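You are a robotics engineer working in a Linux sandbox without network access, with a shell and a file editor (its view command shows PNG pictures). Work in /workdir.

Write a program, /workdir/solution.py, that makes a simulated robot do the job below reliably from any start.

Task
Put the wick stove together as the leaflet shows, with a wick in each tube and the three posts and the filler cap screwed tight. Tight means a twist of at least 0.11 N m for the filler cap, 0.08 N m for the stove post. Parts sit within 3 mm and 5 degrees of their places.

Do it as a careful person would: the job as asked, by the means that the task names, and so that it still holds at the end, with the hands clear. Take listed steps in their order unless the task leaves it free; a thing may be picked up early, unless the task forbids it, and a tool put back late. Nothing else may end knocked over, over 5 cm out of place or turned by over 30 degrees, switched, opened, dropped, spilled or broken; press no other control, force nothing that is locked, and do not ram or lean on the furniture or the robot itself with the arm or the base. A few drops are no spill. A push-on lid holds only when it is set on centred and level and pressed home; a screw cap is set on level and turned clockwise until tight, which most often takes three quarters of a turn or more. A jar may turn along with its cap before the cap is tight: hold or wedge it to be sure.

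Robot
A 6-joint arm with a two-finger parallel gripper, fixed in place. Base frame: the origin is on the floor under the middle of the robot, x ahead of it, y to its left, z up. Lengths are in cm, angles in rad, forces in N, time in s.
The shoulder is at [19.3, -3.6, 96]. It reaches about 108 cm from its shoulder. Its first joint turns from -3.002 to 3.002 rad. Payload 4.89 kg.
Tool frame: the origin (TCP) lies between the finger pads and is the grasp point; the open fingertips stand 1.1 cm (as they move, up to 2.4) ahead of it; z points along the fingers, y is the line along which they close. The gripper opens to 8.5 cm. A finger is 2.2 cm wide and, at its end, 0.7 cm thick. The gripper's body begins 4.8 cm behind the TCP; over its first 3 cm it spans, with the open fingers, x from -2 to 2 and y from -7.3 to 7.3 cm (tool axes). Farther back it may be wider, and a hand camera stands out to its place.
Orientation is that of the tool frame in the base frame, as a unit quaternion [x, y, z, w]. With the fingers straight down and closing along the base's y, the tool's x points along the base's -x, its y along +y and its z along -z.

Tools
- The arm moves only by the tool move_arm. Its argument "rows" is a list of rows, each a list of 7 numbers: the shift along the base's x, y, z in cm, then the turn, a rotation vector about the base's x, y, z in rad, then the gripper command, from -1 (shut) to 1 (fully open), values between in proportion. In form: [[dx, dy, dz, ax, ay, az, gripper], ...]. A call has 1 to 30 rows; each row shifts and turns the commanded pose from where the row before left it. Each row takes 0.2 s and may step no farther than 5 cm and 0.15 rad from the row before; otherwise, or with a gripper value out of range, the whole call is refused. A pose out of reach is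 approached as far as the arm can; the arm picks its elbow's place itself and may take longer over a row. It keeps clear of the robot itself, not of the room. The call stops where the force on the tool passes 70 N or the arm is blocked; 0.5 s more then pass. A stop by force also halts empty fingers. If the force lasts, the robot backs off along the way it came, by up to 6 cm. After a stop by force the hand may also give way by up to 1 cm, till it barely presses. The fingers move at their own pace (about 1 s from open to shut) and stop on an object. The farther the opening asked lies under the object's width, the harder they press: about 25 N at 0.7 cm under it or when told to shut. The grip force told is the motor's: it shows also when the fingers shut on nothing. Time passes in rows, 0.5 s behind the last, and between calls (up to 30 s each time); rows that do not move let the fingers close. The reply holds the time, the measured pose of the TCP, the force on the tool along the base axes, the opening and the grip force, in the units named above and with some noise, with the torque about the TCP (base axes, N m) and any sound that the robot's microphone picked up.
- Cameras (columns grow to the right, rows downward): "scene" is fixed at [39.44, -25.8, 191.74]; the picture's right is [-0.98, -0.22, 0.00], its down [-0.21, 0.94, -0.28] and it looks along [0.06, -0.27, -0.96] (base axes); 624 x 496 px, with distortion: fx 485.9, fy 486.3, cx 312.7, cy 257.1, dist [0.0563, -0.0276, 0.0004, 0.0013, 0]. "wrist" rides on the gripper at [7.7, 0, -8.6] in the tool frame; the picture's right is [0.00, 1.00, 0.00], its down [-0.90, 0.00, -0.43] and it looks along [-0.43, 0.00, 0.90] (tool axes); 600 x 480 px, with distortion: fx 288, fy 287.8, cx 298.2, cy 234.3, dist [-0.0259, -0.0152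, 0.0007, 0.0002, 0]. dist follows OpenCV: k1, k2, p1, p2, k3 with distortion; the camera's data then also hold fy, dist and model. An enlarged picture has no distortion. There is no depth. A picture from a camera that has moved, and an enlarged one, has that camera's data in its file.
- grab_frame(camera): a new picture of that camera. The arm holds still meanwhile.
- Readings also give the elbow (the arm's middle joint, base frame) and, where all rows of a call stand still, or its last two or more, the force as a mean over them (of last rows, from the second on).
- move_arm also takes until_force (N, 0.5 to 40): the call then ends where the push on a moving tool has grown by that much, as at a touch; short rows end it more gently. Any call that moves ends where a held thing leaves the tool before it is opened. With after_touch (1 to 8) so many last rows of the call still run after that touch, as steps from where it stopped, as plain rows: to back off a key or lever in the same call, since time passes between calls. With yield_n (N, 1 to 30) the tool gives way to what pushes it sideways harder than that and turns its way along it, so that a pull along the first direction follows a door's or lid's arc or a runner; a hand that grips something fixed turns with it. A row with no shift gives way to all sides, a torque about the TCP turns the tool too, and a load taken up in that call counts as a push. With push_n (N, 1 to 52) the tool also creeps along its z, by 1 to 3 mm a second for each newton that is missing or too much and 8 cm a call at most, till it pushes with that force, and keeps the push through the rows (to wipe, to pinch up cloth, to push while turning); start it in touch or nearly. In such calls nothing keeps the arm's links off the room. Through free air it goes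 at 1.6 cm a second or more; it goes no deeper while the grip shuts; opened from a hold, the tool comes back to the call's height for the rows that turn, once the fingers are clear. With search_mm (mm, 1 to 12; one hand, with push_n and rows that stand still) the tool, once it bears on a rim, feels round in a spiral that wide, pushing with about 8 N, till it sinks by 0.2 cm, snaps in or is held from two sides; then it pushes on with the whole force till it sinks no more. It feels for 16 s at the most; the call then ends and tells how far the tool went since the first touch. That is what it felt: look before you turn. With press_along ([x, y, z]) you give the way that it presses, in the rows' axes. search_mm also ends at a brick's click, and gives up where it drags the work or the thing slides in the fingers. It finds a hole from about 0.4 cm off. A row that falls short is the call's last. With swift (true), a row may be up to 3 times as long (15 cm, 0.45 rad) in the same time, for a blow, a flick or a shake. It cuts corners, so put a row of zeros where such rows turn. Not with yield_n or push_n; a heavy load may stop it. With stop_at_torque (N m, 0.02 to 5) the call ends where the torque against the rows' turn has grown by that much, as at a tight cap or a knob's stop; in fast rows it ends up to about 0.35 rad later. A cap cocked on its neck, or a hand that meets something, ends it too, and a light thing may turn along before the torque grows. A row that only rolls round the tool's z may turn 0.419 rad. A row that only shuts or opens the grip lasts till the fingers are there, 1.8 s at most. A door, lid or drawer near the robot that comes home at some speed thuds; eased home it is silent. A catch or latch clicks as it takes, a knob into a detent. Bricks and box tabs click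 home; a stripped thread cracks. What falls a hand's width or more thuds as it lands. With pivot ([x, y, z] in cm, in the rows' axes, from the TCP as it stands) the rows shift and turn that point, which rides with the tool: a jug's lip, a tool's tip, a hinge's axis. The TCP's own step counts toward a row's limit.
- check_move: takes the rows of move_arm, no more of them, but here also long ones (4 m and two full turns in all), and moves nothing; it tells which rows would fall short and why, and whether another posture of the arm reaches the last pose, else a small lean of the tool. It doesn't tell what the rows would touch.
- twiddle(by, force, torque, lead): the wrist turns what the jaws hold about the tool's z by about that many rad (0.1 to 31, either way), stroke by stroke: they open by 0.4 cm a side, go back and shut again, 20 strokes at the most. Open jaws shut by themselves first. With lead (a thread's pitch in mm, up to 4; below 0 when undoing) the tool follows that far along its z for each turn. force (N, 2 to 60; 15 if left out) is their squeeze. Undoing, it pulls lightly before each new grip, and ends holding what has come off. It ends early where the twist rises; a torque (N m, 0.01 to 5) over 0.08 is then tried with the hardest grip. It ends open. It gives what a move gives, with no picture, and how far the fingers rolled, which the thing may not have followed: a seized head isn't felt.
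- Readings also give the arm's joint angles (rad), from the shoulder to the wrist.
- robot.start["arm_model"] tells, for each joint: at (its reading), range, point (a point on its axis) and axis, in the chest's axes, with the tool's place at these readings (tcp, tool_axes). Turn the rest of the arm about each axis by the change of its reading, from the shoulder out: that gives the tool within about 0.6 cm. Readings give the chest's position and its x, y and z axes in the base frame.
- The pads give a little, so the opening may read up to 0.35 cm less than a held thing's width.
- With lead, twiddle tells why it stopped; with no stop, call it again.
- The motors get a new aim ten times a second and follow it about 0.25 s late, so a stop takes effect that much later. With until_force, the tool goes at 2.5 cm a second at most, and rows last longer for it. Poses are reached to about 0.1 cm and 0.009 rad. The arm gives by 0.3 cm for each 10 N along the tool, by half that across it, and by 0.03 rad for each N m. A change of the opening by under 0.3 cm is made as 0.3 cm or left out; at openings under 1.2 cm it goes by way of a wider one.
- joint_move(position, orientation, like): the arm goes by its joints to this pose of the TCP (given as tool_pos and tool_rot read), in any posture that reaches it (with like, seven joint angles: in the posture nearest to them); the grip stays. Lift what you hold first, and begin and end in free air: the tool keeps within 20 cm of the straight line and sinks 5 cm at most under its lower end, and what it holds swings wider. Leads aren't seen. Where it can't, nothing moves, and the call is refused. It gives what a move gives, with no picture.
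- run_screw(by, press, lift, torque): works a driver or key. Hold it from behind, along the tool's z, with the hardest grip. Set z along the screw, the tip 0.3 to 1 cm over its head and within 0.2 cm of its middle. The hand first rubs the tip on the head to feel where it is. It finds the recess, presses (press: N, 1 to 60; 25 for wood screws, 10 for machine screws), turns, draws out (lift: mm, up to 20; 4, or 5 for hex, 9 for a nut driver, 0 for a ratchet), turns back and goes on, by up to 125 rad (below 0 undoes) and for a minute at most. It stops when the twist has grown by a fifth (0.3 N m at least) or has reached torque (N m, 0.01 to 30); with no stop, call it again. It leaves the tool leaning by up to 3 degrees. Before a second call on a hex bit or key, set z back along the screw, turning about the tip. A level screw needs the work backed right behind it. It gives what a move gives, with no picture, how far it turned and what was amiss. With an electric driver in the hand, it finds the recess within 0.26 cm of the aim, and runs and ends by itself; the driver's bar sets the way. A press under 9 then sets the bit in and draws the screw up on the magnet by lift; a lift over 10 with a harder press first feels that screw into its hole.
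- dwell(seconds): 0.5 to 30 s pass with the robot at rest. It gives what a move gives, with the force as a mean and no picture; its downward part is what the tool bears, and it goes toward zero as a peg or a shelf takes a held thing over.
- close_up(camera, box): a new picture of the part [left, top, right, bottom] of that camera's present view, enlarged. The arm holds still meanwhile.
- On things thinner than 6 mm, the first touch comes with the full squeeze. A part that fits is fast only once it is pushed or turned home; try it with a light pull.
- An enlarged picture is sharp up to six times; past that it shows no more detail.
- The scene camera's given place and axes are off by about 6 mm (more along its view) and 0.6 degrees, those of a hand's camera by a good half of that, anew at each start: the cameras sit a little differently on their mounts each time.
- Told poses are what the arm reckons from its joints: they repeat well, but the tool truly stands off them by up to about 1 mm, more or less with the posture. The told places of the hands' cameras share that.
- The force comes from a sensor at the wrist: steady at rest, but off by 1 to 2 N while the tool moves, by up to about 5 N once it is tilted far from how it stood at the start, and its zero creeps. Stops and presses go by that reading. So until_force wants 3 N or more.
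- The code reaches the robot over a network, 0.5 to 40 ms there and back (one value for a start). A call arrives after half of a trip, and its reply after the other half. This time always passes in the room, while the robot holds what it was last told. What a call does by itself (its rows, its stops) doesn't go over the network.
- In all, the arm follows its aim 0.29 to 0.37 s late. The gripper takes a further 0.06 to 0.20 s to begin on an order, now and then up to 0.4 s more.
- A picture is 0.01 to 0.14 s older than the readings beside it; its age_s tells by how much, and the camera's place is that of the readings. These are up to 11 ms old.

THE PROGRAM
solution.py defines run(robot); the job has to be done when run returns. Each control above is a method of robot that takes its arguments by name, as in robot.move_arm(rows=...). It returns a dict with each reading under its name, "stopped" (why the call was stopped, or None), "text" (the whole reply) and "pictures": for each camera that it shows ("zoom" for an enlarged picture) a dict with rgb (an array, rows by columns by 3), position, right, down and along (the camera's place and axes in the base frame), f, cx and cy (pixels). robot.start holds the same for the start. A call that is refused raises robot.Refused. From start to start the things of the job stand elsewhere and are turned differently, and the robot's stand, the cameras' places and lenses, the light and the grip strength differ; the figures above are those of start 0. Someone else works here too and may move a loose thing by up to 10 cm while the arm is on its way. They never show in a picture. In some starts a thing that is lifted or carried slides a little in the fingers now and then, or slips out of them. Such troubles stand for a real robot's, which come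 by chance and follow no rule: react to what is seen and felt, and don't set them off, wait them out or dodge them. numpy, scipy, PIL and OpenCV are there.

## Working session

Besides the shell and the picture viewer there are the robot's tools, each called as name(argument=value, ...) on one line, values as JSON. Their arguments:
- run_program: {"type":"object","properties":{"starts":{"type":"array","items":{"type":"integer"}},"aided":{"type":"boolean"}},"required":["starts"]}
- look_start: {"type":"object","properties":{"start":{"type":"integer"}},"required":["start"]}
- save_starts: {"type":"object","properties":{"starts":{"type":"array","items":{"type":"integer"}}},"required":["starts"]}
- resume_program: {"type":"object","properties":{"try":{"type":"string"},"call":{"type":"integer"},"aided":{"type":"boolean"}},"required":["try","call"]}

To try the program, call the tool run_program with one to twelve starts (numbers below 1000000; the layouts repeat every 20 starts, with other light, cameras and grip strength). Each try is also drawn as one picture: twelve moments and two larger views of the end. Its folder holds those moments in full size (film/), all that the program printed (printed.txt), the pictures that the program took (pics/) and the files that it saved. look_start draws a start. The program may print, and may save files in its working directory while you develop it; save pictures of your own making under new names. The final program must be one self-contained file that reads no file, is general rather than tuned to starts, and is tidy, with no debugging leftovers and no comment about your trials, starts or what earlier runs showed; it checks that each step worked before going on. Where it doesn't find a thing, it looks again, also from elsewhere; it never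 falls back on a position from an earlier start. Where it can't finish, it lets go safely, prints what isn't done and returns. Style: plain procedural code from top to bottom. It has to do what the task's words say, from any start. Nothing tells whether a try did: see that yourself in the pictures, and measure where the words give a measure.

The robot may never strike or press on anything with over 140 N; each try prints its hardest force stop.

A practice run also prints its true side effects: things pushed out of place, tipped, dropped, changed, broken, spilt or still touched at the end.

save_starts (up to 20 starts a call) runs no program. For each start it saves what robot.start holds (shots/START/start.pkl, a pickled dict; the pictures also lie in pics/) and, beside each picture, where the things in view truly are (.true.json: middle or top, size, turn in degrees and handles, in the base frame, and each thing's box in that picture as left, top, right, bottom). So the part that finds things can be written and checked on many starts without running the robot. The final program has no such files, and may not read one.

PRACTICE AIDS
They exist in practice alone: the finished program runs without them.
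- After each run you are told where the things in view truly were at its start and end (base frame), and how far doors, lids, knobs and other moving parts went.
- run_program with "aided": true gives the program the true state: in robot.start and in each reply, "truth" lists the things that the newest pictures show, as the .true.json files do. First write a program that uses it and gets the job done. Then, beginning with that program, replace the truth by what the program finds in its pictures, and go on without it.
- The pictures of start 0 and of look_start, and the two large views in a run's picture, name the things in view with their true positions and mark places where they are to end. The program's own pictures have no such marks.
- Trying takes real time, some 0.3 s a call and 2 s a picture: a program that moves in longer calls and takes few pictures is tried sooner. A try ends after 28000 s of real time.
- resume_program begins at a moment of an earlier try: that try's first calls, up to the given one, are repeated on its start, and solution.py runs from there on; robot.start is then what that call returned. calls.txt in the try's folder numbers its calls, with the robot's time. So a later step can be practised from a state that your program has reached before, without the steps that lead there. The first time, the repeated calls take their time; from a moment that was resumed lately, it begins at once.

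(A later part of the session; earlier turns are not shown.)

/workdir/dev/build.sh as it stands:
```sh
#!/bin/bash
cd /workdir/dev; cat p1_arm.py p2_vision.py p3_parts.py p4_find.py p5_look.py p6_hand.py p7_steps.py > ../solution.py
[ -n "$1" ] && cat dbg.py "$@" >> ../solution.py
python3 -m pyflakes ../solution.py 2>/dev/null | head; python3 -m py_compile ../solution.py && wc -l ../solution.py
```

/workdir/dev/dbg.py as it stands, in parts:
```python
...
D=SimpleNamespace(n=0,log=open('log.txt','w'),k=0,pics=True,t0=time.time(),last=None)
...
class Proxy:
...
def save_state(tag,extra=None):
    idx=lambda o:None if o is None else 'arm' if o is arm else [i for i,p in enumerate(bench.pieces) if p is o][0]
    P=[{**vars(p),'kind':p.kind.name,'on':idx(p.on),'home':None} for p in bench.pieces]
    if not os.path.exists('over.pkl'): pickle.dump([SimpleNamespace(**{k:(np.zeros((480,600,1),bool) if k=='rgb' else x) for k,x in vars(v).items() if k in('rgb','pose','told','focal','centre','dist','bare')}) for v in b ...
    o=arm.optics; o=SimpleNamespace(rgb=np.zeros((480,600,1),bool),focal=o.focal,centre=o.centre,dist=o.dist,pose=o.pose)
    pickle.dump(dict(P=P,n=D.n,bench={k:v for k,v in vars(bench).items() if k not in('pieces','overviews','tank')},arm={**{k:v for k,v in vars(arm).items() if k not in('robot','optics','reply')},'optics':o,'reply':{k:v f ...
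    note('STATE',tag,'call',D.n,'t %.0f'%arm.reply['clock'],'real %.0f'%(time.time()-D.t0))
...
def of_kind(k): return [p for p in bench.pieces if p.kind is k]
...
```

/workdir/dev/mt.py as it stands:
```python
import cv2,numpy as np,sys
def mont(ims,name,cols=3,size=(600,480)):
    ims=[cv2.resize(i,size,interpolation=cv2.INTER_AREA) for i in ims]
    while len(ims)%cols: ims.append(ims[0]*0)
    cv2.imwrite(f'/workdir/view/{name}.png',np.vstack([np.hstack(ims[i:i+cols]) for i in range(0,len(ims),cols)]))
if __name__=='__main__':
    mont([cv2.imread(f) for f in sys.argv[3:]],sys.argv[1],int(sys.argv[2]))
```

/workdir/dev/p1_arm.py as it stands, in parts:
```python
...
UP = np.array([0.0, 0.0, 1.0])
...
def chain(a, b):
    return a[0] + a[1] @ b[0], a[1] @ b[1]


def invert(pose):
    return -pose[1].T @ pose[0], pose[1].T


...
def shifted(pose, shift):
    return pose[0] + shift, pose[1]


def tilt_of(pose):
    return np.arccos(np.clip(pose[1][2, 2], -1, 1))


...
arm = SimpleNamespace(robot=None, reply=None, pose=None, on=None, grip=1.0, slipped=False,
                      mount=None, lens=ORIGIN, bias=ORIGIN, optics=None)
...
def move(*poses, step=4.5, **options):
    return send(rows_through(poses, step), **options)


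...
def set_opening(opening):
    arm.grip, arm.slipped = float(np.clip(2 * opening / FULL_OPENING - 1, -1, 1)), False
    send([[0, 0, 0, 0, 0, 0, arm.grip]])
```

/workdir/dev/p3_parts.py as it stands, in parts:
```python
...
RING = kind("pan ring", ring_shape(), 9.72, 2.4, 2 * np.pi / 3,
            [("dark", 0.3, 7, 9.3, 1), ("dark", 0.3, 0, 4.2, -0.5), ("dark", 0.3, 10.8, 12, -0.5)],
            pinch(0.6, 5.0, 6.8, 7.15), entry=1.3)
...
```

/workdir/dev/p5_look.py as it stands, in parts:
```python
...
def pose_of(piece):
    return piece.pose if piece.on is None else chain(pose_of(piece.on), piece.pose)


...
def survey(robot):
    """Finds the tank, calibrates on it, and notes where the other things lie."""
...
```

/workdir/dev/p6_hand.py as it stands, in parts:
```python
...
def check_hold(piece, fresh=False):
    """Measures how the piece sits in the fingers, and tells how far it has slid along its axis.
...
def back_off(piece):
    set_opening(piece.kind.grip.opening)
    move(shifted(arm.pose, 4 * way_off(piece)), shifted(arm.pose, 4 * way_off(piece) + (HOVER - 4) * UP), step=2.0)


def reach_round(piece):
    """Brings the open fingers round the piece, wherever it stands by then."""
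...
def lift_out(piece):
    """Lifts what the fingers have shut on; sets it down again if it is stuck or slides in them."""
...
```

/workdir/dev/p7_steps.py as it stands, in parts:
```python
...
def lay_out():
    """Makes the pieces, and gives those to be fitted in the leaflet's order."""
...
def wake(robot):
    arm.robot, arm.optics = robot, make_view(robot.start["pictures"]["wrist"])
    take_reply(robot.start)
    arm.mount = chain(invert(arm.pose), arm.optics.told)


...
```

```bash
cd /workdir/runs/056_start70/pics && python3 /workdir/dev/mt.py a 4 508_zoom.png 513_zoom.png 519_zoom.png 520_zoom.png 522_zoom.png 523_zoom.png 526_zoom.png 532_zoom.png 533_zoom.png 535_zoom.png 538_zoom.png 548_zoom.png; cd /workdir; sed -n 555,646p runs/056_start74/calls.txt | tr '\n' ';'; ls runs/056_start74/pics/*.png | tail -45 | xargs -n1 basename | tr '\n' ' '
```

```text
555 1071.8 s move_arm;556 1072.7 s move_arm;557 1137.0 s twiddle;558 1172.9 s twiddle;559 1174.6 s move_arm;560 1175.5 s move_arm;561 1175.5 s close_up;562 1175.6 s close_up;563 1177.3 s move_arm;564 1181.4 s move_arm;565 1190.2 s move_arm;566 1190.2 s close_up;567 1191.2 s move_arm;568 1193.5 s move_arm;569 1194.4 s move_arm;570 1195.3 s move_arm;571 1196.2 s move_arm;572 1198.3 s move_arm;573 1200.6 s move_arm;574 1202.5 s move_arm;575 1205.9 s move_arm;576 1205.9 s grab_frame;577 1209.1 s move_arm;578 1209.1 s grab_frame;579 1214.0 s move_arm;580 1214.0 s grab_frame;581 1217.8 s move_arm;582 1217.8 s close_up;583 1220.8 s move_arm;584 1229.7 s move_arm;585 1229.7 s close_up;586 1230.6 s move_arm;587 1232.9 s move_arm;588 1233.8 s move_arm;589 1236.0 s move_arm;590 1238.0 s move_arm;591 1239.9 s move_arm;592 1241.2 s move_arm;593 1241.2 s grab_frame;594 1244.1 s move_arm;595 1244.1 s grab_frame;596 1249.1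 s move_arm;597 1249.1 s grab_frame;598 1253.2 s move_arm;599 1253.2 s close_up;600 1256.3 s move_arm;601 1265.1 s move_arm;602 1265.1 s close_up;603 1266.1 s move_arm;604 1268.4 s move_arm;605 1270.6 s move_arm;606 1273.1 s move_arm;607 1273.1 s close_up;608 1276.2 s move_arm;609 1277.7 s move_arm;610 1279.0 s move_arm;611 1279.0 s grab_frame;612 1281.7 s move_arm;613 1281.7 s grab_frame;614 1286.6 s move_arm;615 1286.6 s grab_frame;616 1290.5 s move_arm;617 1290.5 s close_up;618 1293.5 s move_arm;619 1302.3 s move_arm;620 1302.3 s close_up;621 1303.3 s move_arm;622 1305.6 s move_arm;623 1307.8 s move_arm;624 1310.3 s move_arm;625 1310.3 s close_up;626 1313.8 s move_arm;627 1315.2 s move_arm;628 1316.5 s move_arm;629 1316.5 s grab_frame;630 1319.3 s move_arm;631 1319.3 s grab_frame;632 1324.2 s move_arm;633 1324.2 s grab_frame;634 1328.2 s move_arm;635 1328.2 s close_up;636 1331.6 s move_arm;637 1340.5 s move_arm;638 1340.5 s close_up;639 1341.4 s move_arm;640 1343.9 s move_arm;641 1344.8 s move_arm;642 1347.0 s move_arm;643 1349.5 s move_arm;644 1349.5 s close_up;645 1356.5 s move_arm;646 1358.0 s move_arm;530_zoom.png 538_zoom.png 539_zoom.png 543_zoom.png 549_zoom.png 555_zoom.png 556_zoom.png 558_zoom.png 559_zoom.png 563_zoom.png 571_zoom.png 572_zoom.png 576_zoom.png 584_zoom.png 590_zoom.png 591_zoom.png 593_zoom.png 594_zoom.png 598_zoom.png 607_zoom.png 608_zoom.png 612_zoom.png 623_wrist.png 625_wrist.png 627_wrist.png 629_zoom.png 632_zoom.png 640_wrist.png 642_wrist.png 644_wrist.png 646_zoom.png 650_zoom.png 655_zoom.png 659_wrist.png 661_wrist.png 663_wrist.png 665_zoom.png 668_zoom.png 673_zoom.png 677_wrist.png 679_wrist.png 681_wrist.png 683_zoom.png 687_zoom.png 693_zoom.png 
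```

View /workdir/view/a.png

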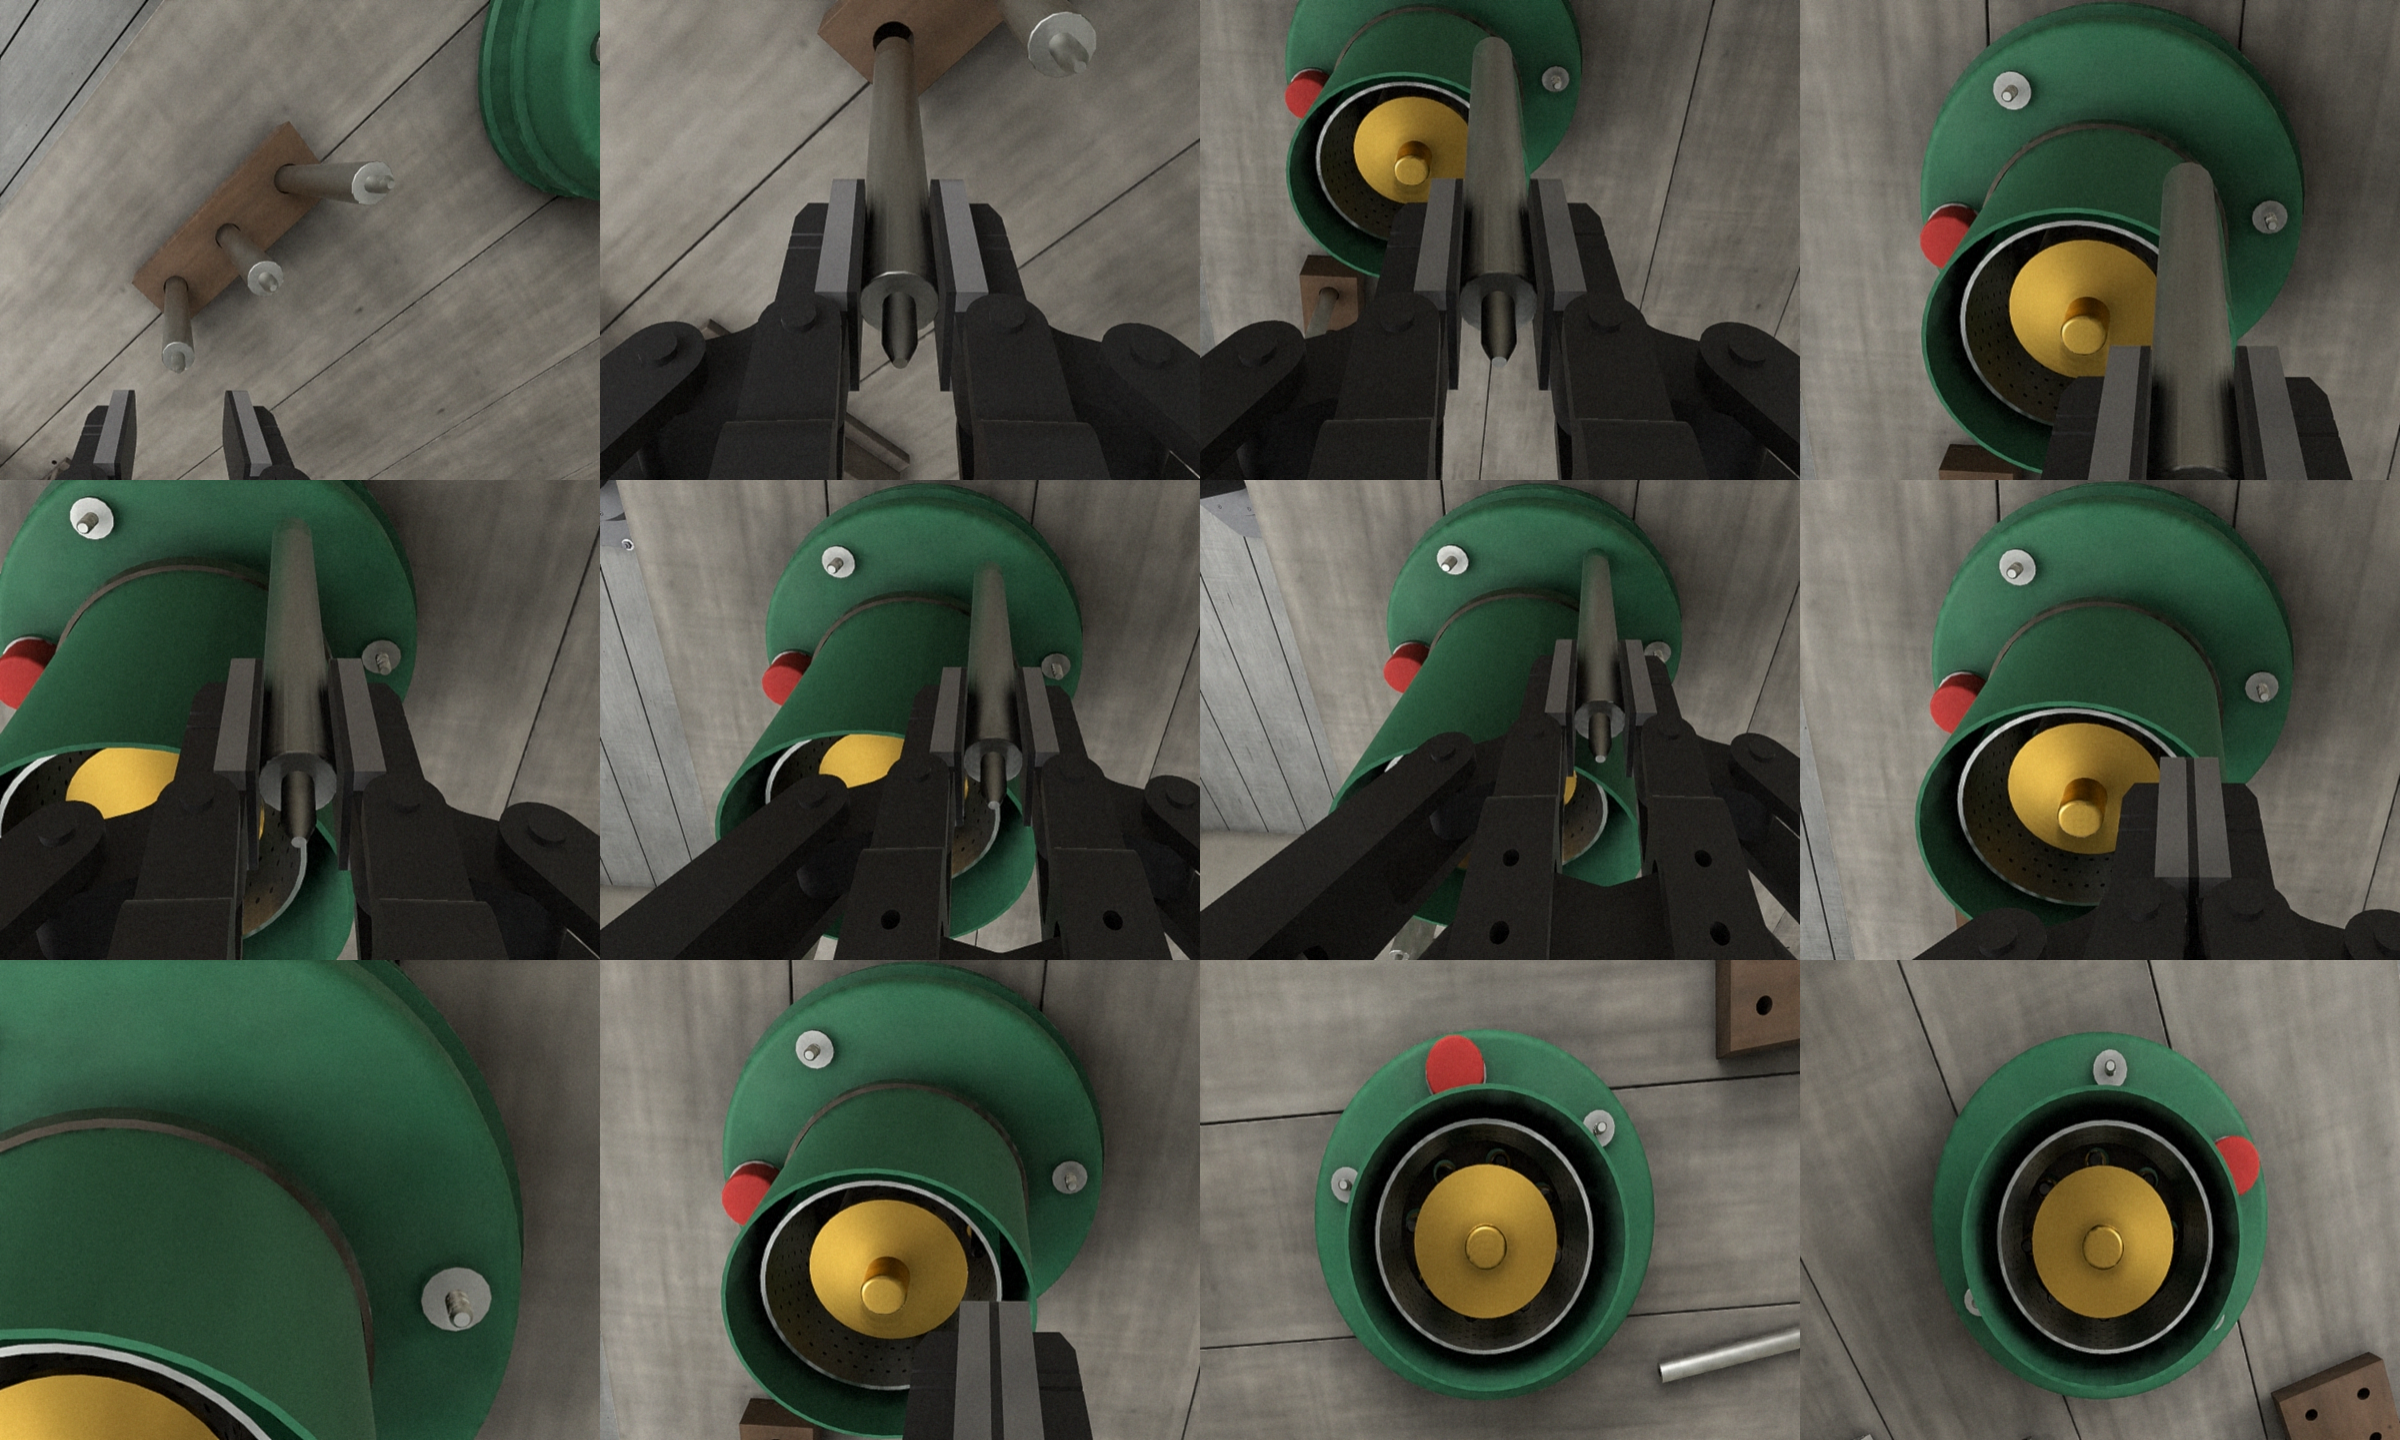

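```bash
cd /workdir/runs/056_start70/pics && python3 /workdir/dev/mt.py a 4 472_zoom.png 480_zoom.png 485_zoom.png 486_zoom.png 490_zoom.png 500_zoom.png 503_zoom.png 504_wrist.png 505_zoom.png; cd ../../056_start74/pics; python3 /workdir/dev/mt.py b 4 612_zoom.png 623_wrist.png 632_zoom.png 650_zoom.png 655_zoom.png 668_zoom.png 673_zoom.png 693_zoom.png; cd /workdir; python3 -c "
import cv2
for n in 'ab':
    i=cv2.imread(f'view/{n}.png'); cv2.imwrite(f'view/{n}.png',cv2.resize(i,None,fx=.7,fy=.7,interpolation=cv2.INTER_AREA))"; sed -n 405,466p runs/056_start70/calls.txt | tr '\n' ';'
```

```text
405 675.1 s move_arm;406 676.9 s move_arm;407 678.2 s move_arm;408 678.2 s close_up;409 679.8 s move_arm;410 680.6 s move_arm;411 682.3 s move_arm;412 683.1 s move_arm;413 683.2 s close_up;414 683.3 s close_up;415 685.0 s move_arm;416 688.4 s move_arm;417 694.9 s move_arm;418 694.9 s close_up;419 695.8 s move_arm;420 698.3 s move_arm;421 699.1 s move_arm;422 700.6 s move_arm;423 703.0 s move_arm;424 703.1 s close_up;425 709.2 s move_arm;426 713.9 s move_arm;427 715.2 s move_arm;428 716.0 s move_arm;429 716.1 s close_up;430 716.2 s close_up;431 718.3 s move_arm;432 718.4 s close_up;433 718.5 s close_up;434 719.6 s move_arm;435 721.9 s move_arm;436 724.1 s move_arm;437 726.4 s move_arm;438 728.2 s move_arm;439 729.5 s move_arm;440 729.5 s close_up;441 731.1 s move_arm;442 732.0 s move_arm;443 733.6 s move_arm;444 734.5 s move_arm;445 734.5 s close_up;446 734.6 s close_up;447 735.7 s move_arm;448 738.3 s move_arm;449 742.7 s move_arm;450 742.7 s close_up;451 743.6 s move_arm;452 746.1 s move_arm;453 747.0 s move_arm;454 748.4 s move_arm;455 750.5 s move_arm;456 752.0 s move_arm;457 753.0 s move_arm;458 754.7 s move_arm;459 754.8 s close_up;460 755.7 s move_arm;461 758.1 s move_arm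;462 758.1 s close_up;463 758.6 s grab_frame;464 764.1 s close_up;465 767.1 s move_arm;466 771.5 s move_arm;
```

View /workdir/view/a.png

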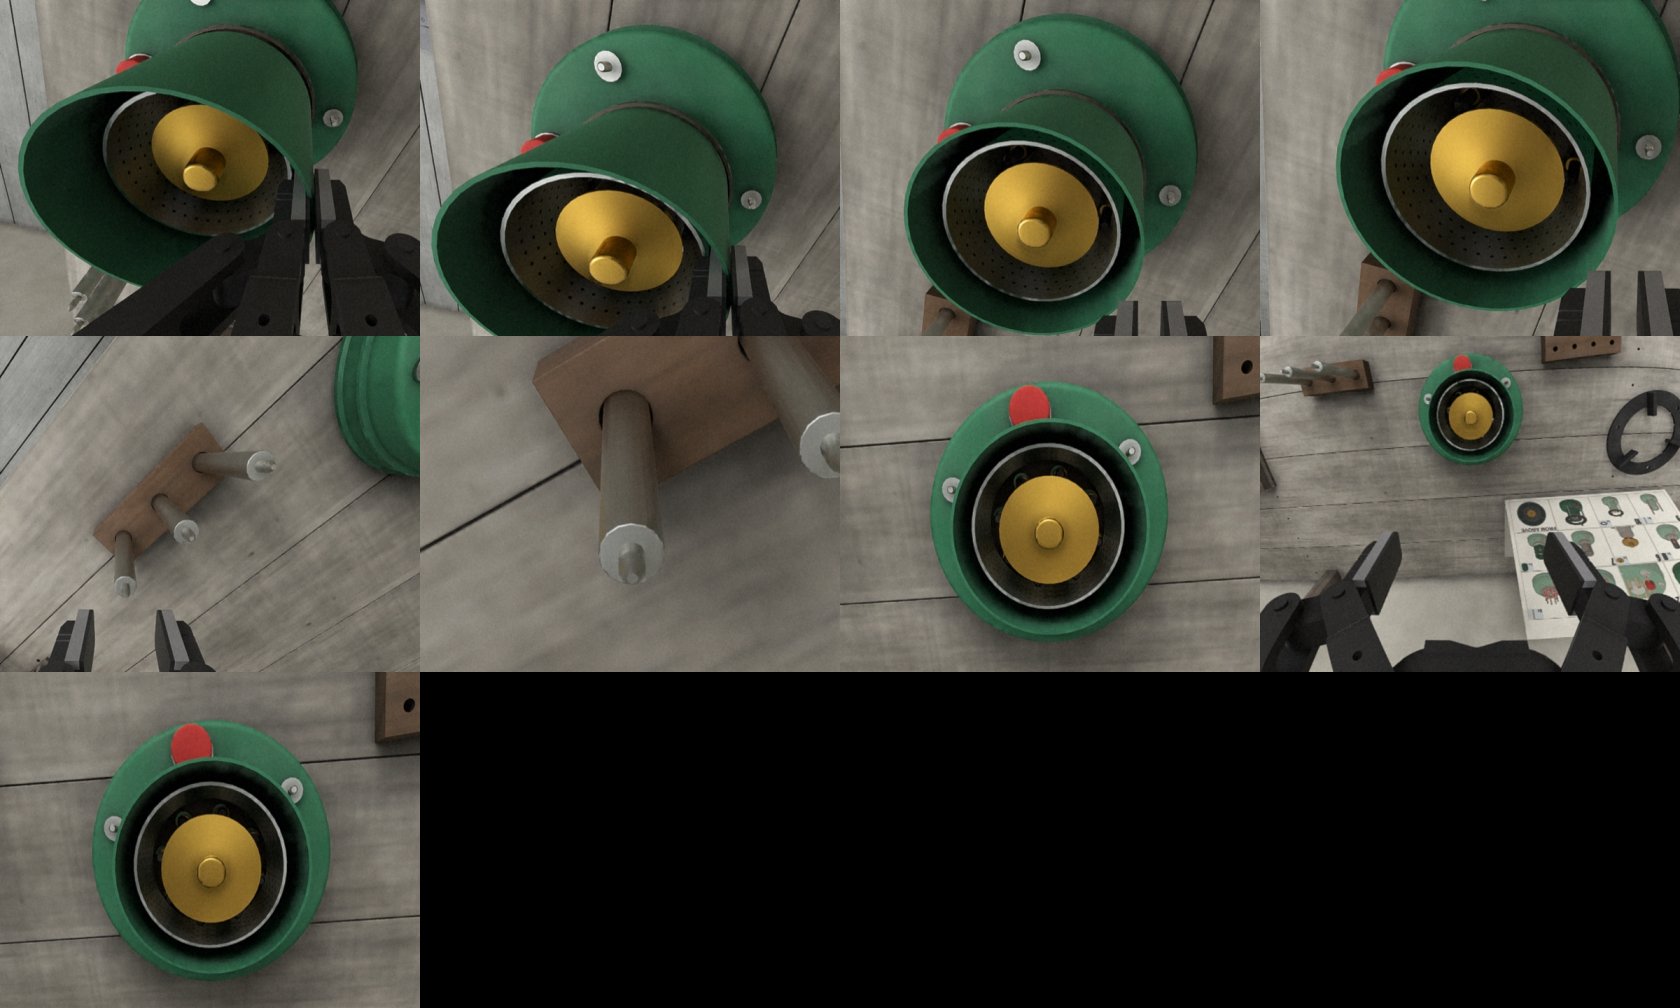

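View /workdir/view/b.png

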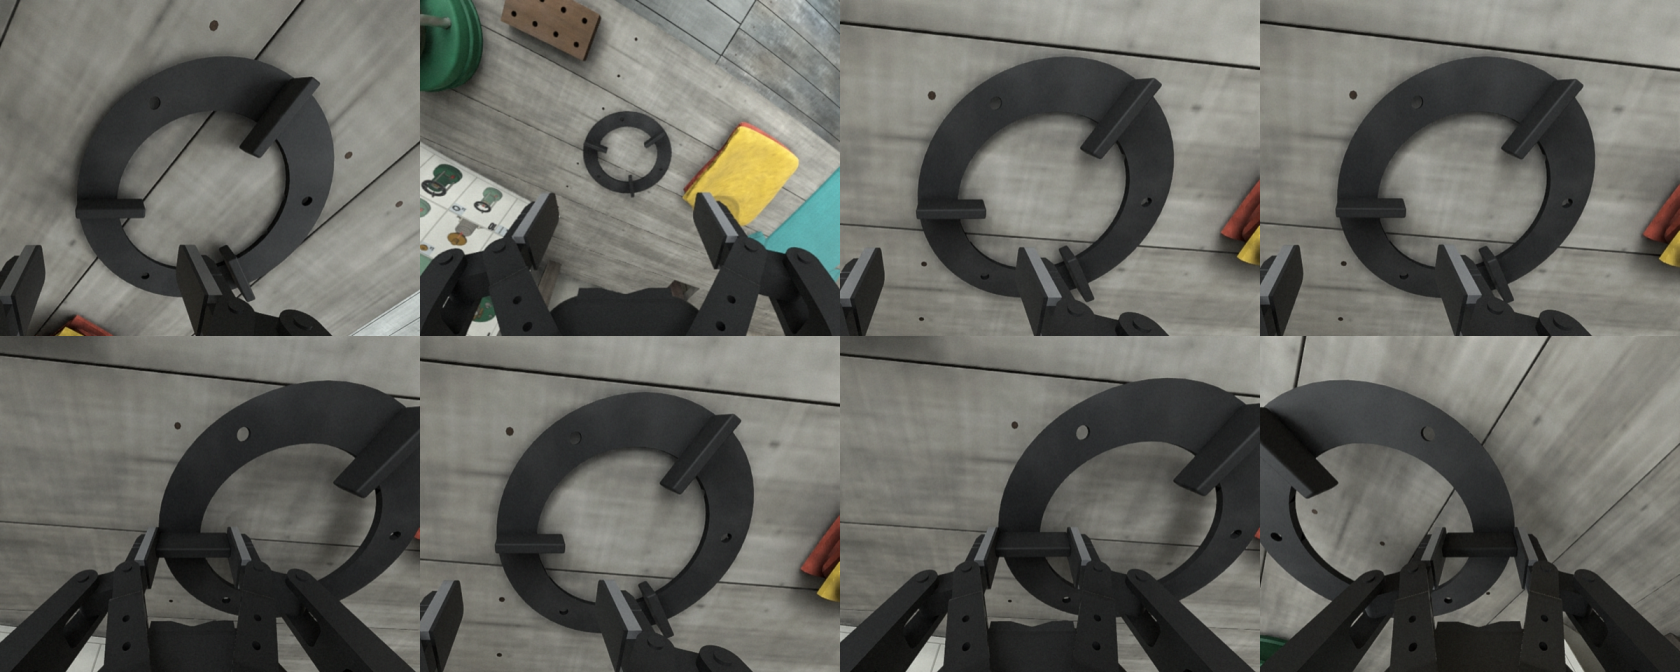

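```bash
cd /workdir; sed -n 300,420p runs/056_start69/calls.txt | tr '\n' ';' | sed 's/move_arm/m/g; s/close_up/Z/g; s/grab_frame/W/g'; echo; ls runs/056_start69/pics/*.png | tail -125 | head -60 | xargs -n1 basename | tr '\n' ' '; ls dev; cat dev/e52.py
```

```text
300 527.8 s Z;301 529.2 s m;302 531.2 s m;303 538.2 s m;304 538.2 s Z;305 539.2 s m;306 541.4 s m;307 542.8 s m;308 545.3 s m;309 545.3 s Z;310 549.2 s m;311 552.9 s m;312 554.1 s m;313 554.9 s m;314 554.9 s Z;315 555.0 s Z;316 556.3 s m;317 556.3 s Z;318 556.4 s Z;319 557.3 s m;320 563.2 s m;321 563.2 s Z;322 564.4 s m;323 566.0 s m;324 566.8 s m;325 566.9 s Z;326 567.0 s Z;327 569.0 s m;328 572.3 s m;329 580.5 s m;330 580.5 s Z;331 581.4 s m;332 583.6 s m;333 585.7 s m;334 588.1 s m;335 588.1 s Z;336 589.6 s m;337 591.2 s m;338 592.5 s m;339 592.5 s W;340 595.2 s m;341 595.2 s W;342 600.1 s m;343 600.1 s W;344 630.2 s m;345 630.2 s Z;346 633.1 s m;347 641.6 s m;348 641.6 s Z;349 643.4 s m;350 645.9 s m;351 646.7 s m;352 647.6 s m;353 648.4 s m;354 650.5 s m;355 652.9 s m;356 652.9 s Z;357 658.3 s m;358 661.5 s m;359 662.9 s m;360 663.9 s m;361 664.0 s W;362 666.6 s m;363 666.7 s W;364 671.6 s m;365 671.7 s W;366 699.7 s m;367 699.7 s W;368 702.5 s m;369 702.5 s W;370 704.6 s m;371 704.6 s W;372 725.0 s m;373 725.0 s Z;374 728.1 s m;375 737.4 s m;376 737.4 s Z;377 737.5 s W;378 739.3 s m;379 741.4 s m;380 741.4 s W;381 744.1 s m;382 744.1 s W;383 749.0 s m;384 749.0 s W;385 775.8 s m;386 775.8 s W;387 777.9 s m;388 777.9 s W;389 780.8 s m;390 780.8 s W;391 801.2 s m;392 810.5 s m;393 810.5 s Z;394 810.7 s W;395 812.5 s m;396 814.5 s m;397 814.5 s W;398 817.4 s m;399 817.4 s W;400 822.3 s m;401 822.4 s W;402 849.5 s m;403 849.6 s W;404 852.3 s m;405 852.3 s W;406 855.3 s m;407 855.3 s W;408 876.0 s m;409 876.0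 s Z;410 878.8 s m;411 878.8 s W;412 882.5 s m;413 882.5 s W;414 887.4 s m;415 887.5 s W;416 916.0 s m;417 916.0 s W;418 918.2 s m;419 918.2 s W;420 920.3 s m;
279_zoom.png 283_zoom.png 288_zoom.png 294_zoom.png 295_zoom.png 297_zoom.png 298_zoom.png 301_zoom.png 305_zoom.png 306_zoom.png 311_zoom.png 317_zoom.png 322_zoom.png 323_zoom.png 325_zoom.png 326_zoom.png 329_zoom.png 334_zoom.png 335_zoom.png 339_zoom.png 344_zoom.png 350_zoom.png 351_zoom.png 353_zoom.png 354_zoom.png 357_zoom.png 361_zoom.png 362_zoom.png 366_zoom.png 372_zoom.png 376_wrist.png 378_wrist.png 380_wrist.png 383_zoom.png 386_zoom.png 394_zoom.png 400_wrist.png 402_wrist.png 404_wrist.png 407_wrist.png 409_wrist.png 411_wrist.png 413_zoom.png 417_zoom.png 418_wrist.png 421_wrist.png 423_wrist.png 425_wrist.png 427_wrist.png 430_wrist.png 432_wrist.png 435_zoom.png 436_wrist.png 439_wrist.png 441_wrist.png 444_wrist.png 446_wrist.png 448_wrist.png 450_wrist.png 453_zoom.png build.sh
cal14.pkl
cal2.pkl
cal7.pkl
dbg.py
devlib.py
e0.py
e1.py
e10.py
e11.py
e12.py
e13.py
e14.py
e15.py
e2.py
e3.py
e4.py
e5.py
e50.py
e51.py
e52.py
e53.py
e6.py
e7.py
e8.py
e9.py
ec.py
ed.py
geo.py
ids.py
leaf.py
lg.sh
mont.py
mt.py
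p1_arm.py
p2_vision.py
p3_parts.py
p4_find.py
p5_look.py
p6_hand.py
p7_steps.py
pic.py
posts.py
probe1.py
probe2.py
probe3.py
qs.py
seats.py
slides.py
sm.py
t1.py
t10.py
t11.py
t2.py
t3.py
t4.py
t5.py
t6.py
t7.py
t8.py
t9.py
tankpose2.pkl
def run(robot):
    p=np.array(robot.start['tool_pos'])
    run_='042_start49' if p[0]>74 else '040_start31'
    left=resume(robot,run_,'s7'); n=left[0]; take_reply(robot.start)
    n.home=(None,n.pose); put(n,(np.array([*n.pose[0][:2],80.]),np.eye(3)),arm)
    try: install(n); print('installed')
    except Trouble as t: print('FAILED',t)
    look()
```

```bash
cd /workdir/runs/056_start69/pics && python3 /workdir/dev/mt.py a 4 366_zoom.png 372_zoom.png 376_wrist.png 386_zoom.png 394_zoom.png 400_wrist.png 402_wrist.png 404_wrist.png 407_wrist.png 409_wrist.png 411_wrist.png 417_zoom.png; cd /workdir; python3 -c "
import cv2
for n in 'a':
    i=cv2.imread(f'view/{n}.png'); cv2.imwrite(f'view/{n}.png',cv2.resize(i,None,fx=.7,fy=.7,interpolation=cv2.INTER_AREA))"
```

```text
(no output)
```

View /workdir/view/a.png

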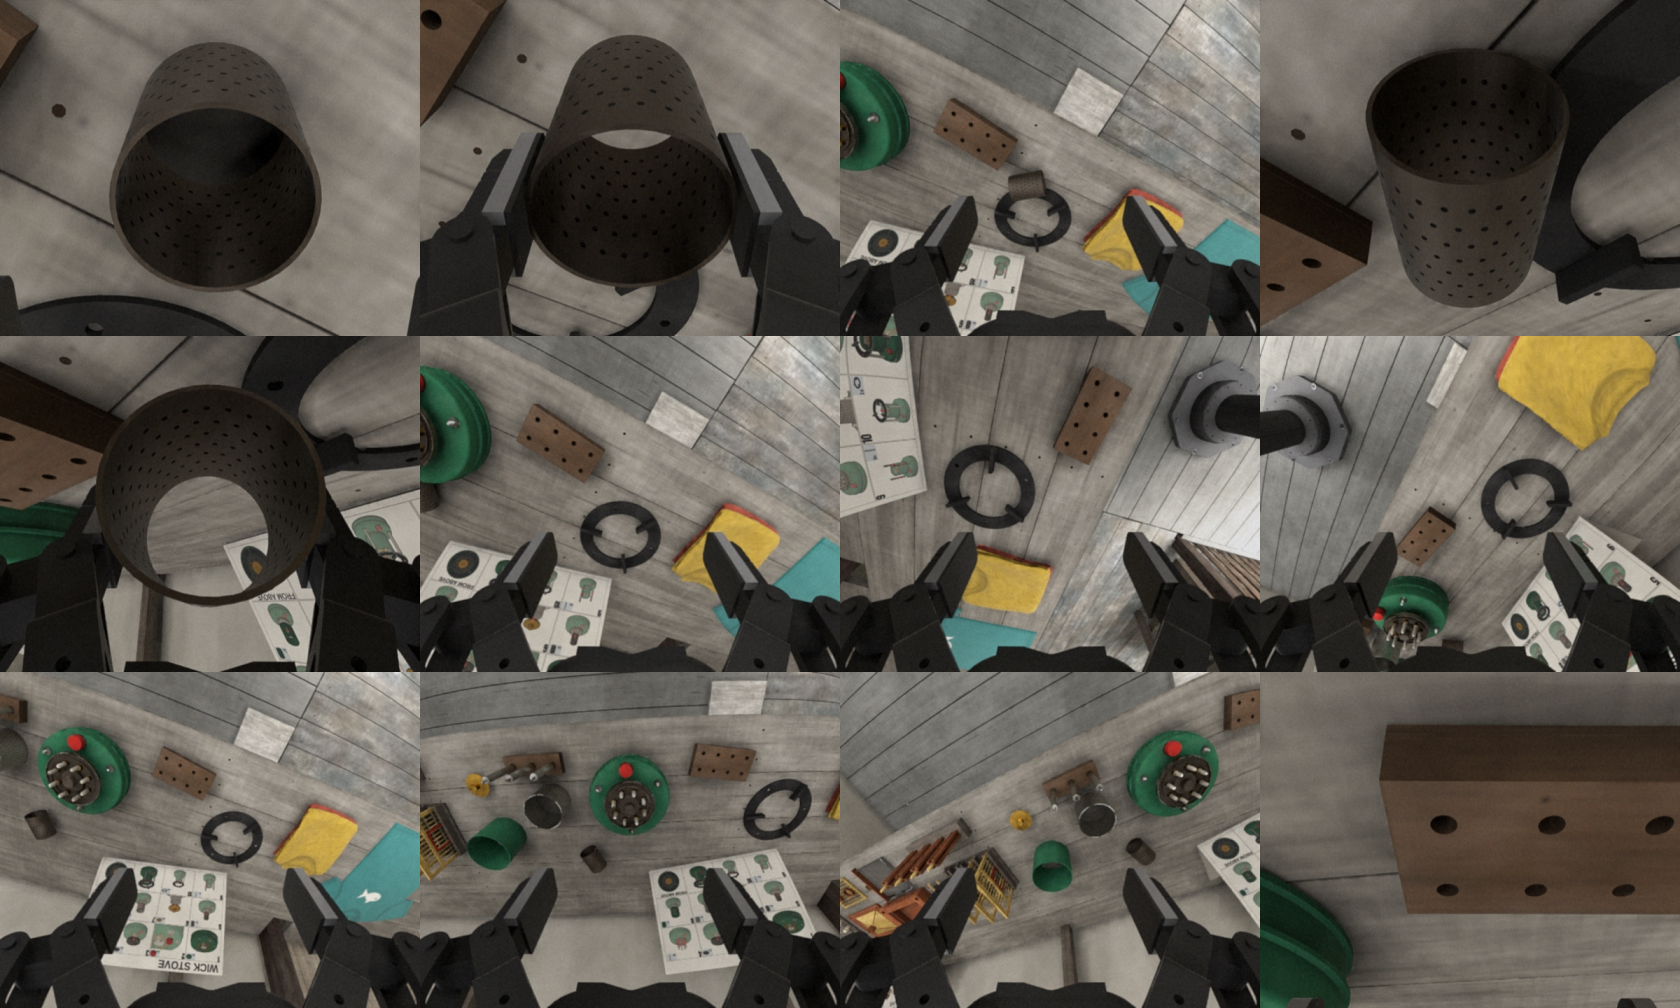

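```bash
cd /workdir; cat > dev/e60.py <<'E'
def run(robot):
    robot=Proxy(robot); D.pics=False
    left=lay_out(); wake(robot); survey(robot); save_state('survey')
    for k in (RING,):
        p=of_kind(k)[0]
        for i in range(6):
            try:
                reach_round(p); set_opening(0)
                r=arm.reply; print(k.name,i,'t %.0f'%r['clock'],'w',r['width'],'f',r['finger_force'],'F',r['ft_force'],'lean %.2f'%np.arccos(min(1,-arm.pose[1][2,2])),end=' ')
                ok=lift_out(p); r=arm.reply; print('lifted',ok,'w',r['width'],'f',r['finger_force'],'F',r['ft_force'],'T',r['wrist_torque'],end=' ')
                if not ok: back_off(p); print(); continue
                h=arm.pose
                for j in range(3):
                    move(shifted(h,2*UP),h,step=.7); s=check_hold(p); print('%.2f/%.3f/%.2f'%(s,tilt_of(pose_of(p)),arm.reply['width']),end=' ')
                stand,pose=p.home; hand=chain(pose,invert(p.pose)); move(shifted(hand,-.3*UP),step=.2,until_force=4); p.on,p.pose=p.home; back_off(p); print()
            except Trouble as t:
                print('   at t %.0f'%arm.reply['clock'], arm.reply['text'].replace('\n',' | ')[:600])
                if p.on is arm: p.on,p.pose=p.home; back_off(p)
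E
dev/build.sh e60.py
```

```text
1631 ../solution.py
```

run_program(starts=[74,54,68])

```text
start 74: the program ran to its end; ended at 281 s after 156 calls; force stops 0; side effects: none; picture: runs/057_start74/film.png
truly, at the start (base frame, cm): stove tank middle [40.6, -49.6, 77.6], turned -138.0 degrees; burner plate middle [61.6, -40.2, 74.4], turned 60.0 degrees; stiff wick middle [49.3, -21.8, 76.3], turned -133.0 degrees; stiff wick middle [46.8, -24.4, 76.3], turned -133.0 degrees; stiff wick middle [44.4, -27.1, 76.3], turned -133.0 degrees; stiff wick middle [41.9, -29.7, 76.3], turned -133.0 degrees; stiff wick middle [52.1, -24.4, 76.3], turned -133.0 degrees; stiff wick middle [49.6, -27.0, 76.3], turned -133.0 degrees; stiff wick middle [47.2, -29.7, 76.3], turned -133.0 degrees; stiff wick middle [44.7, -32.3, 76.3], turned -133.0 degrees; narrow chimney middle [62.2, -12.2, 76.5], turned -29.0 degrees; middle chimney middle [29.0, -68.1, 77.4], turned -107.0 degrees; green jacket middle [40.4, -78.5, 78.3], turned 29.0 degrees; flame spreader middle [5.0, -73.3, 74.5], turned -33.0 degrees; pan ring middle [74.6, -22.5, 74.2], turned -40.0 degrees; filler cap middle [11.9, -56.7, 73.8], turned 47.0 degrees
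truly, at the end (base frame, cm): stove tank middle [40.6, -49.6, 77.6], turned -138.0 degrees; burner plate middle [61.6, -40.2, 74.4], turned 60.0 degrees; stiff wick middle [44.4, -27.1, 76.3], turned -133.0 degrees; stiff wick middle [41.9, -29.7, 76.3], turned -133.0 degrees; stiff wick middle [47.2, -29.7, 76.3], turned -133.0 degrees; stiff wick middle [44.7, -32.3, 76.3], turned -133.0 degrees; middle chimney middle [29.0, -68.1, 77.4], turned -107.0 degrees; green jacket middle [40.4, -78.5, 78.3], turned 29.0 degrees; flame spreader middle [5.0, -73.3, 74.5], turned -33.0 degrees; pan ring middle [78.1, -28.3, 74.2], turned -40.0 degrees; filler cap middle [11.9, -56.7, 73.8], turned 47.0 degrees; stove post middle [21.9, -54.6, 80.9], turned -134.0 degrees; stove post middle [18.5, -58.2, 80.9], turned -134.0 degrees; stove post middle [15.0, -61.8, 80.9], turned -134.0 degrees; folded small t-shirt middle [87.7, -0.4, 76.1], turned -134.0 degrees; folded small t-shirt middle [87.8, -0.1, 74.0], turned -136.0 degrees
pan ring 0 t 84 w 5.0 f 40.1 F [-0.5, 0.4, 0.0] lean 0.00 lifted True w 5.0 f 39.3 F [0.1, 0.4, -4.7] T [-0.12, -0.27, 0.0] -0.05/0.005/5.00 -0.02/0.005/5.00 0.00/0.004/5.00 
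pan ring 1 t 120 w 5.0 f 39.5 F [-1.5, 1.2, 0.8] lean 0.00 lifted True w 5.0 f 39.8 F [-0.1, 0.4, -4.7] T [-0.11, -0.29, -0.01] -0.05/0.009/5.00 -0.01/0.007/5.00 -0.00/0.007/5.00 
pan ring 2 t 154 w 0.0 f 31.1 F [0.1, -0.2, 2.8] lean 0.00 [88] the pan ring has slipped out of the fingers
   at t 155 clock: 154.9 | tool_pos: [81.65, -23.52, 76.81] | tool_rot: [-0.65, 0.76, 0.0, -0.001] | ft_force: [-0.2, 0.7, -0.4] | wrist_torque: [-0.09, -0.03, -0.01] | width: 0.0 | finger_force: 31.7 | joint angles: [-0.471, 0.941, 0.0, 1.164, 2.105, 1.573, -1.885] | elbow: [36.89, -15.02, 120.98] | joints allow a turn about the tool's z of: [4.887, -1.047] | chest position: [-0.01, 0.01, 96.02] | chest axes: [[1.0, 0.0, 0.0], [0.0, 1.0, 0.0], [0.0, 0.0, 1.0]] | stopped in row 3: the held thing left the tool; the commanded pose is now the measured one
pan ring 3 t 192 w 5.0 f 40.6 F [0.2, 1.0, 0.9] lean 0.01 lifted True w 5.0 f 39.7 F [-0.5, 0.2, -4.5] T [-0.09, -0.37, -0.01] -0.04/0.009/5.00 -0.01/0.008/5.00 -0.00/0.008/5.00 
pan ring 4 t 228 w 5.0 f 40.5 F [0.0, 0.7, -0.1] lean 0.01 lifted True w 5.0 f 39.7 F [-0.2, 0.7, -4.3] T [-0.14, -0.32, -0.01] -0.03/0.002/5.00 0.00/0.002/5.00 -0.00/0.002/5.00 
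pan ring 5 t 264 w 5.0 f 39.9 F [-1.3, 1.6, 0.5] lean 0.00 lifted True w 5.0 f 40.5 F [-0.2, 0.4, -4.6] T [-0.1, -0.32, -0.01] -0.03/0.005/5.00 -0.01/0.004/5.00 0.00/0.004/5.00

start 54: the program ran to its end; ended at 274 s after 157 calls; force stops 0; side effects: none; picture: runs/057_start54/film.png
truly, at the start (base frame, cm): stove tank middle [40.6, -49.6, 77.6], turned -138.0 degrees; burner plate middle [61.6, -40.2, 74.4], turned 60.0 degrees; stiff wick middle [49.3, -21.8, 76.3], turned -133.0 degrees; stiff wick middle [46.8, -24.4, 76.3], turned -133.0 degrees; stiff wick middle [44.4, -27.1, 76.3], turned -133.0 degrees; stiff wick middle [41.9, -29.7, 76.3], turned -133.0 degrees; stiff wick middle [52.1, -24.4, 76.3], turned -133.0 degrees; stiff wick middle [49.6, -27.0, 76.3], turned -133.0 degrees; stiff wick middle [47.2, -29.7, 76.3], turned -133.0 degrees; stiff wick middle [44.7, -32.3, 76.3], turned -133.0 degrees; narrow chimney middle [62.2, -12.2, 76.5], turned -29.0 degrees; middle chimney middle [29.0, -68.1, 77.4], turned -107.0 degrees; green jacket middle [40.4, -78.5, 78.3], turned 29.0 degrees; flame spreader middle [5.0, -73.3, 74.5], turned -33.0 degrees; pan ring middle [74.6, -22.5, 74.2], turned -40.0 degrees; filler cap middle [11.9, -56.7, 73.8], turned 47.0 degrees
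truly, at the end (base frame, cm): stove tank middle [40.6, -49.6, 77.6], turned -138.0 degrees; burner plate middle [61.6, -40.2, 74.4], turned 60.0 degrees; stiff wick middle [49.3, -21.8, 76.3], turned -133.0 degrees; stiff wick middle [46.8, -24.4, 76.3], turned -133.0 degrees; stiff wick middle [44.4, -27.1, 76.3], turned -133.0 degrees; stiff wick middle [52.1, -24.4, 76.3], turned -133.0 degrees; stiff wick middle [49.6, -27.0, 76.3], turned -133.0 degrees; stiff wick middle [47.2, -29.7, 76.3], turned -133.0 degrees; narrow chimney middle [62.2, -12.2, 76.5], turned -29.0 degrees; middle chimney middle [29.0, -68.1, 77.4], turned -107.0 degrees; green jacket middle [40.4, -78.5, 78.3], turned 29.0 degrees; flame spreader middle [5.0, -73.3, 74.5], turned -33.0 degrees; pan ring middle [74.7, -22.6, 74.2], turned -40.0 degrees; filler cap middle [11.9, -56.7, 73.8], turned 47.0 degrees; stove post middle [21.9, -54.6, 80.9], turned -134.0 degrees; stove post middle [18.5, -58.2, 80.9], turned -134.0 degrees
pan ring 0 t 86 w 5.0 f 28.3 F [-0.8, 0.6, 0.5] lean 0.01 lifted True w 5.0 f 27.6 F [0.0, 0.6, -4.5] T [-0.32, 0.2, 0.0] -0.02/0.010/5.00 0.00/0.009/5.00 -0.00/0.009/5.00 
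pan ring 1 t 121 w 5.0 f 27.9 F [-0.2, 1.3, 0.5] lean 0.01 lifted True w 5.0 f 27.2 F [0.1, 0.4, -4.4] T [-0.29, 0.22, 0.0] -0.03/0.003/5.00 -0.00/0.003/5.00 -0.00/0.004/5.00 
pan ring 2 t 154 w 5.0 f 27.7 F [-0.1, 0.8, 0.2] lean 0.01 lifted True w 5.0 f 27.9 F [0.1, 0.6, -4.5] T [-0.32, 0.22, 0.02] -0.02/0.009/5.00 -0.01/0.015/5.00 0.00/0.008/5.00 
pan ring 3 t 187 w 5.0 f 27.3 F [0.3, 0.2, 0.1] lean 0.01 lifted True w 5.0 f 27.6 F [0.4, 0.4, -4.8] T [-0.31, 0.26, 0.0] -0.02/0.002/5.00 -0.00/0.003/5.00 0.00/0.003/5.00 
pan ring 4 t 223 w 5.0 f 27.5 F [0.6, 0.5, -0.2] lean 0.00 lifted True w 5.0 f 27.1 F [0.6, 0.7, -4.5] T [-0.33, 0.29, -0.01] -0.02/0.008/5.00 -0.00/0.008/5.00 -0.00/0.008/5.00 
pan ring 5 t 258 w 5.0 f 27.8 F [0.3, 2.0, 0.2] lean 0.00 lifted True w 5.0 f 27.5 F [0.4, 0.8, -4.5] T [-0.35, 0.26, 0.0] -0.03/0.008/5.00 -0.00/0.007/5.00 -0.01/0.008/5.00

start 68: the program ran to its end; ended at 272 s after 156 calls; force stops 0; side effects: none; picture: runs/057_start68/film.png
truly, at the start (base frame, cm): stove tank middle [52.2, -52.0, 77.6], turned -138.0 degrees; burner plate middle [73.3, -44.9, 74.4], turned -131.0 degrees; stiff wick middle [63.3, -21.5, 76.3], turned -137.0 degrees; stiff wick middle [60.6, -23.9, 76.3], turned -137.0 degrees; stiff wick middle [58.0, -26.4, 76.3], turned -137.0 degrees; stiff wick middle [55.3, -28.8, 76.3], turned -137.0 degrees; stiff wick middle [65.8, -24.3, 76.3], turned -137.0 degrees; stiff wick middle [63.2, -26.7, 76.3], turned -137.0 degrees; stiff wick middle [60.6, -29.1, 76.3], turned -137.0 degrees; stiff wick middle [57.9, -31.6, 76.3], turned -137.0 degrees; narrow chimney middle [74.5, -14.5, 76.5], turned -135.0 degrees; middle chimney middle [42.7, -74.1, 77.4], turned 142.0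 degrees; green jacket middle [36.9, -91.6, 78.3], turned -148.0 degrees; flame spreader middle [18.0, -74.1, 74.5], turned 118.0 degrees; pan ring middle [87.1, -29.2, 74.2], turned -123.0 degrees; filler cap middle [21.7, -61.3, 73.8], turned -140.0 degrees
truly, at the end (base frame, cm): stove tank middle [52.2, -52.0, 77.6], turned -138.0 degrees; burner plate middle [73.3, -44.9, 74.4], turned -131.0 degrees; stiff wick middle [63.3, -21.5, 76.3], turned -137.0 degrees; stiff wick middle [60.6, -23.9, 76.3], turned -137.0 degrees; stiff wick middle [58.0, -26.4, 76.3], turned -137.0 degrees; stiff wick middle [65.8, -24.3, 76.3], turned -137.0 degrees; stiff wick middle [63.2, -26.7, 76.3], turned -137.0 degrees; narrow chimney middle [74.5, -14.5, 76.5], turned -135.0 degrees; middle chimney middle [42.7, -74.1, 77.4], turned 142.0 degrees; green jacket middle [36.9, -91.6, 78.3], turned -148.0 degrees; flame spreader middle [18.0, -74.1, 74.5], turned 118.0 degrees; pan ring middle [87.1, -29.1, 74.2], turned -123.0 degrees; filler cap middle [21.7, -61.3, 73.8], turned -140.0 degrees; stove post middle [32.3, -60.2, 80.9], turned -138.0 degrees; stove post middle [28.6, -63.6, 80.9], turned -138.0 degrees; stove post middle [25.0, -66.9, 80.9], turned -138.0 degrees
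pan ring 0 t 83 w 5.01 f 31.4 F [-0.4, 1.0, 0.1] lean 0.01 lifted True w 5.01 f 31.5 F [0.1, 0.6, -4.3] T [0.04, -0.28, 0.0] -0.02/0.006/5.01 -0.01/0.006/5.01 0.00/0.006/5.01 
pan ring 1 t 121 w 5.01 f 31.4 F [-0.6, 0.3, 0.2] lean 0.00 lifted True w 5.01 f 31.1 F [0.0, 0.4, -4.4] T [-0.37, 0.0, -0.02] -0.04/0.008/5.01 0.00/0.008/5.01 -0.00/0.008/5.01 
pan ring 2 t 154 w 5.01 f 31.0 F [0.0, -0.7, 0.3] lean 0.00 lifted True w 5.01 f 31.5 F [0.1, 0.8, -4.6] T [-0.42, -0.02, -0.01] -0.03/0.005/5.01 -0.01/0.003/5.01 0.00/0.004/5.01 
pan ring 3 t 187 w 5.01 f 31.1 F [-0.2, 0.3, 0.8] lean 0.00 lifted True w 5.01 f 31.9 F [0.3, 0.0, -4.5] T [-0.31, 0.06, -0.01] -0.04/0.006/5.01 -0.00/0.006/5.01 0.00/0.005/5.01 
pan ring 4 t 221 w 5.01 f 32.0 F [0.7, 0.1, 1.1] lean 0.01 lifted True w 5.01 f 31.7 F [-0.7, 0.2, -4.2] T [-0.32, -0.12, -0.02] -0.02/0.007/5.01 -0.01/0.008/5.01 0.00/0.007/5.01 
pan ring 5 t 256 w 5.01 f 32.2 F [-0.1, 0.0, 1.9] lean 0.01 lifted True w 5.01 f 31.8 F [-0.1, 0.6, -4.7] T [-0.39, -0.02, -0.02] -0.02/0.011/5.01 -0.00/0.006/5.01 -0.01/0.006/5.01
```

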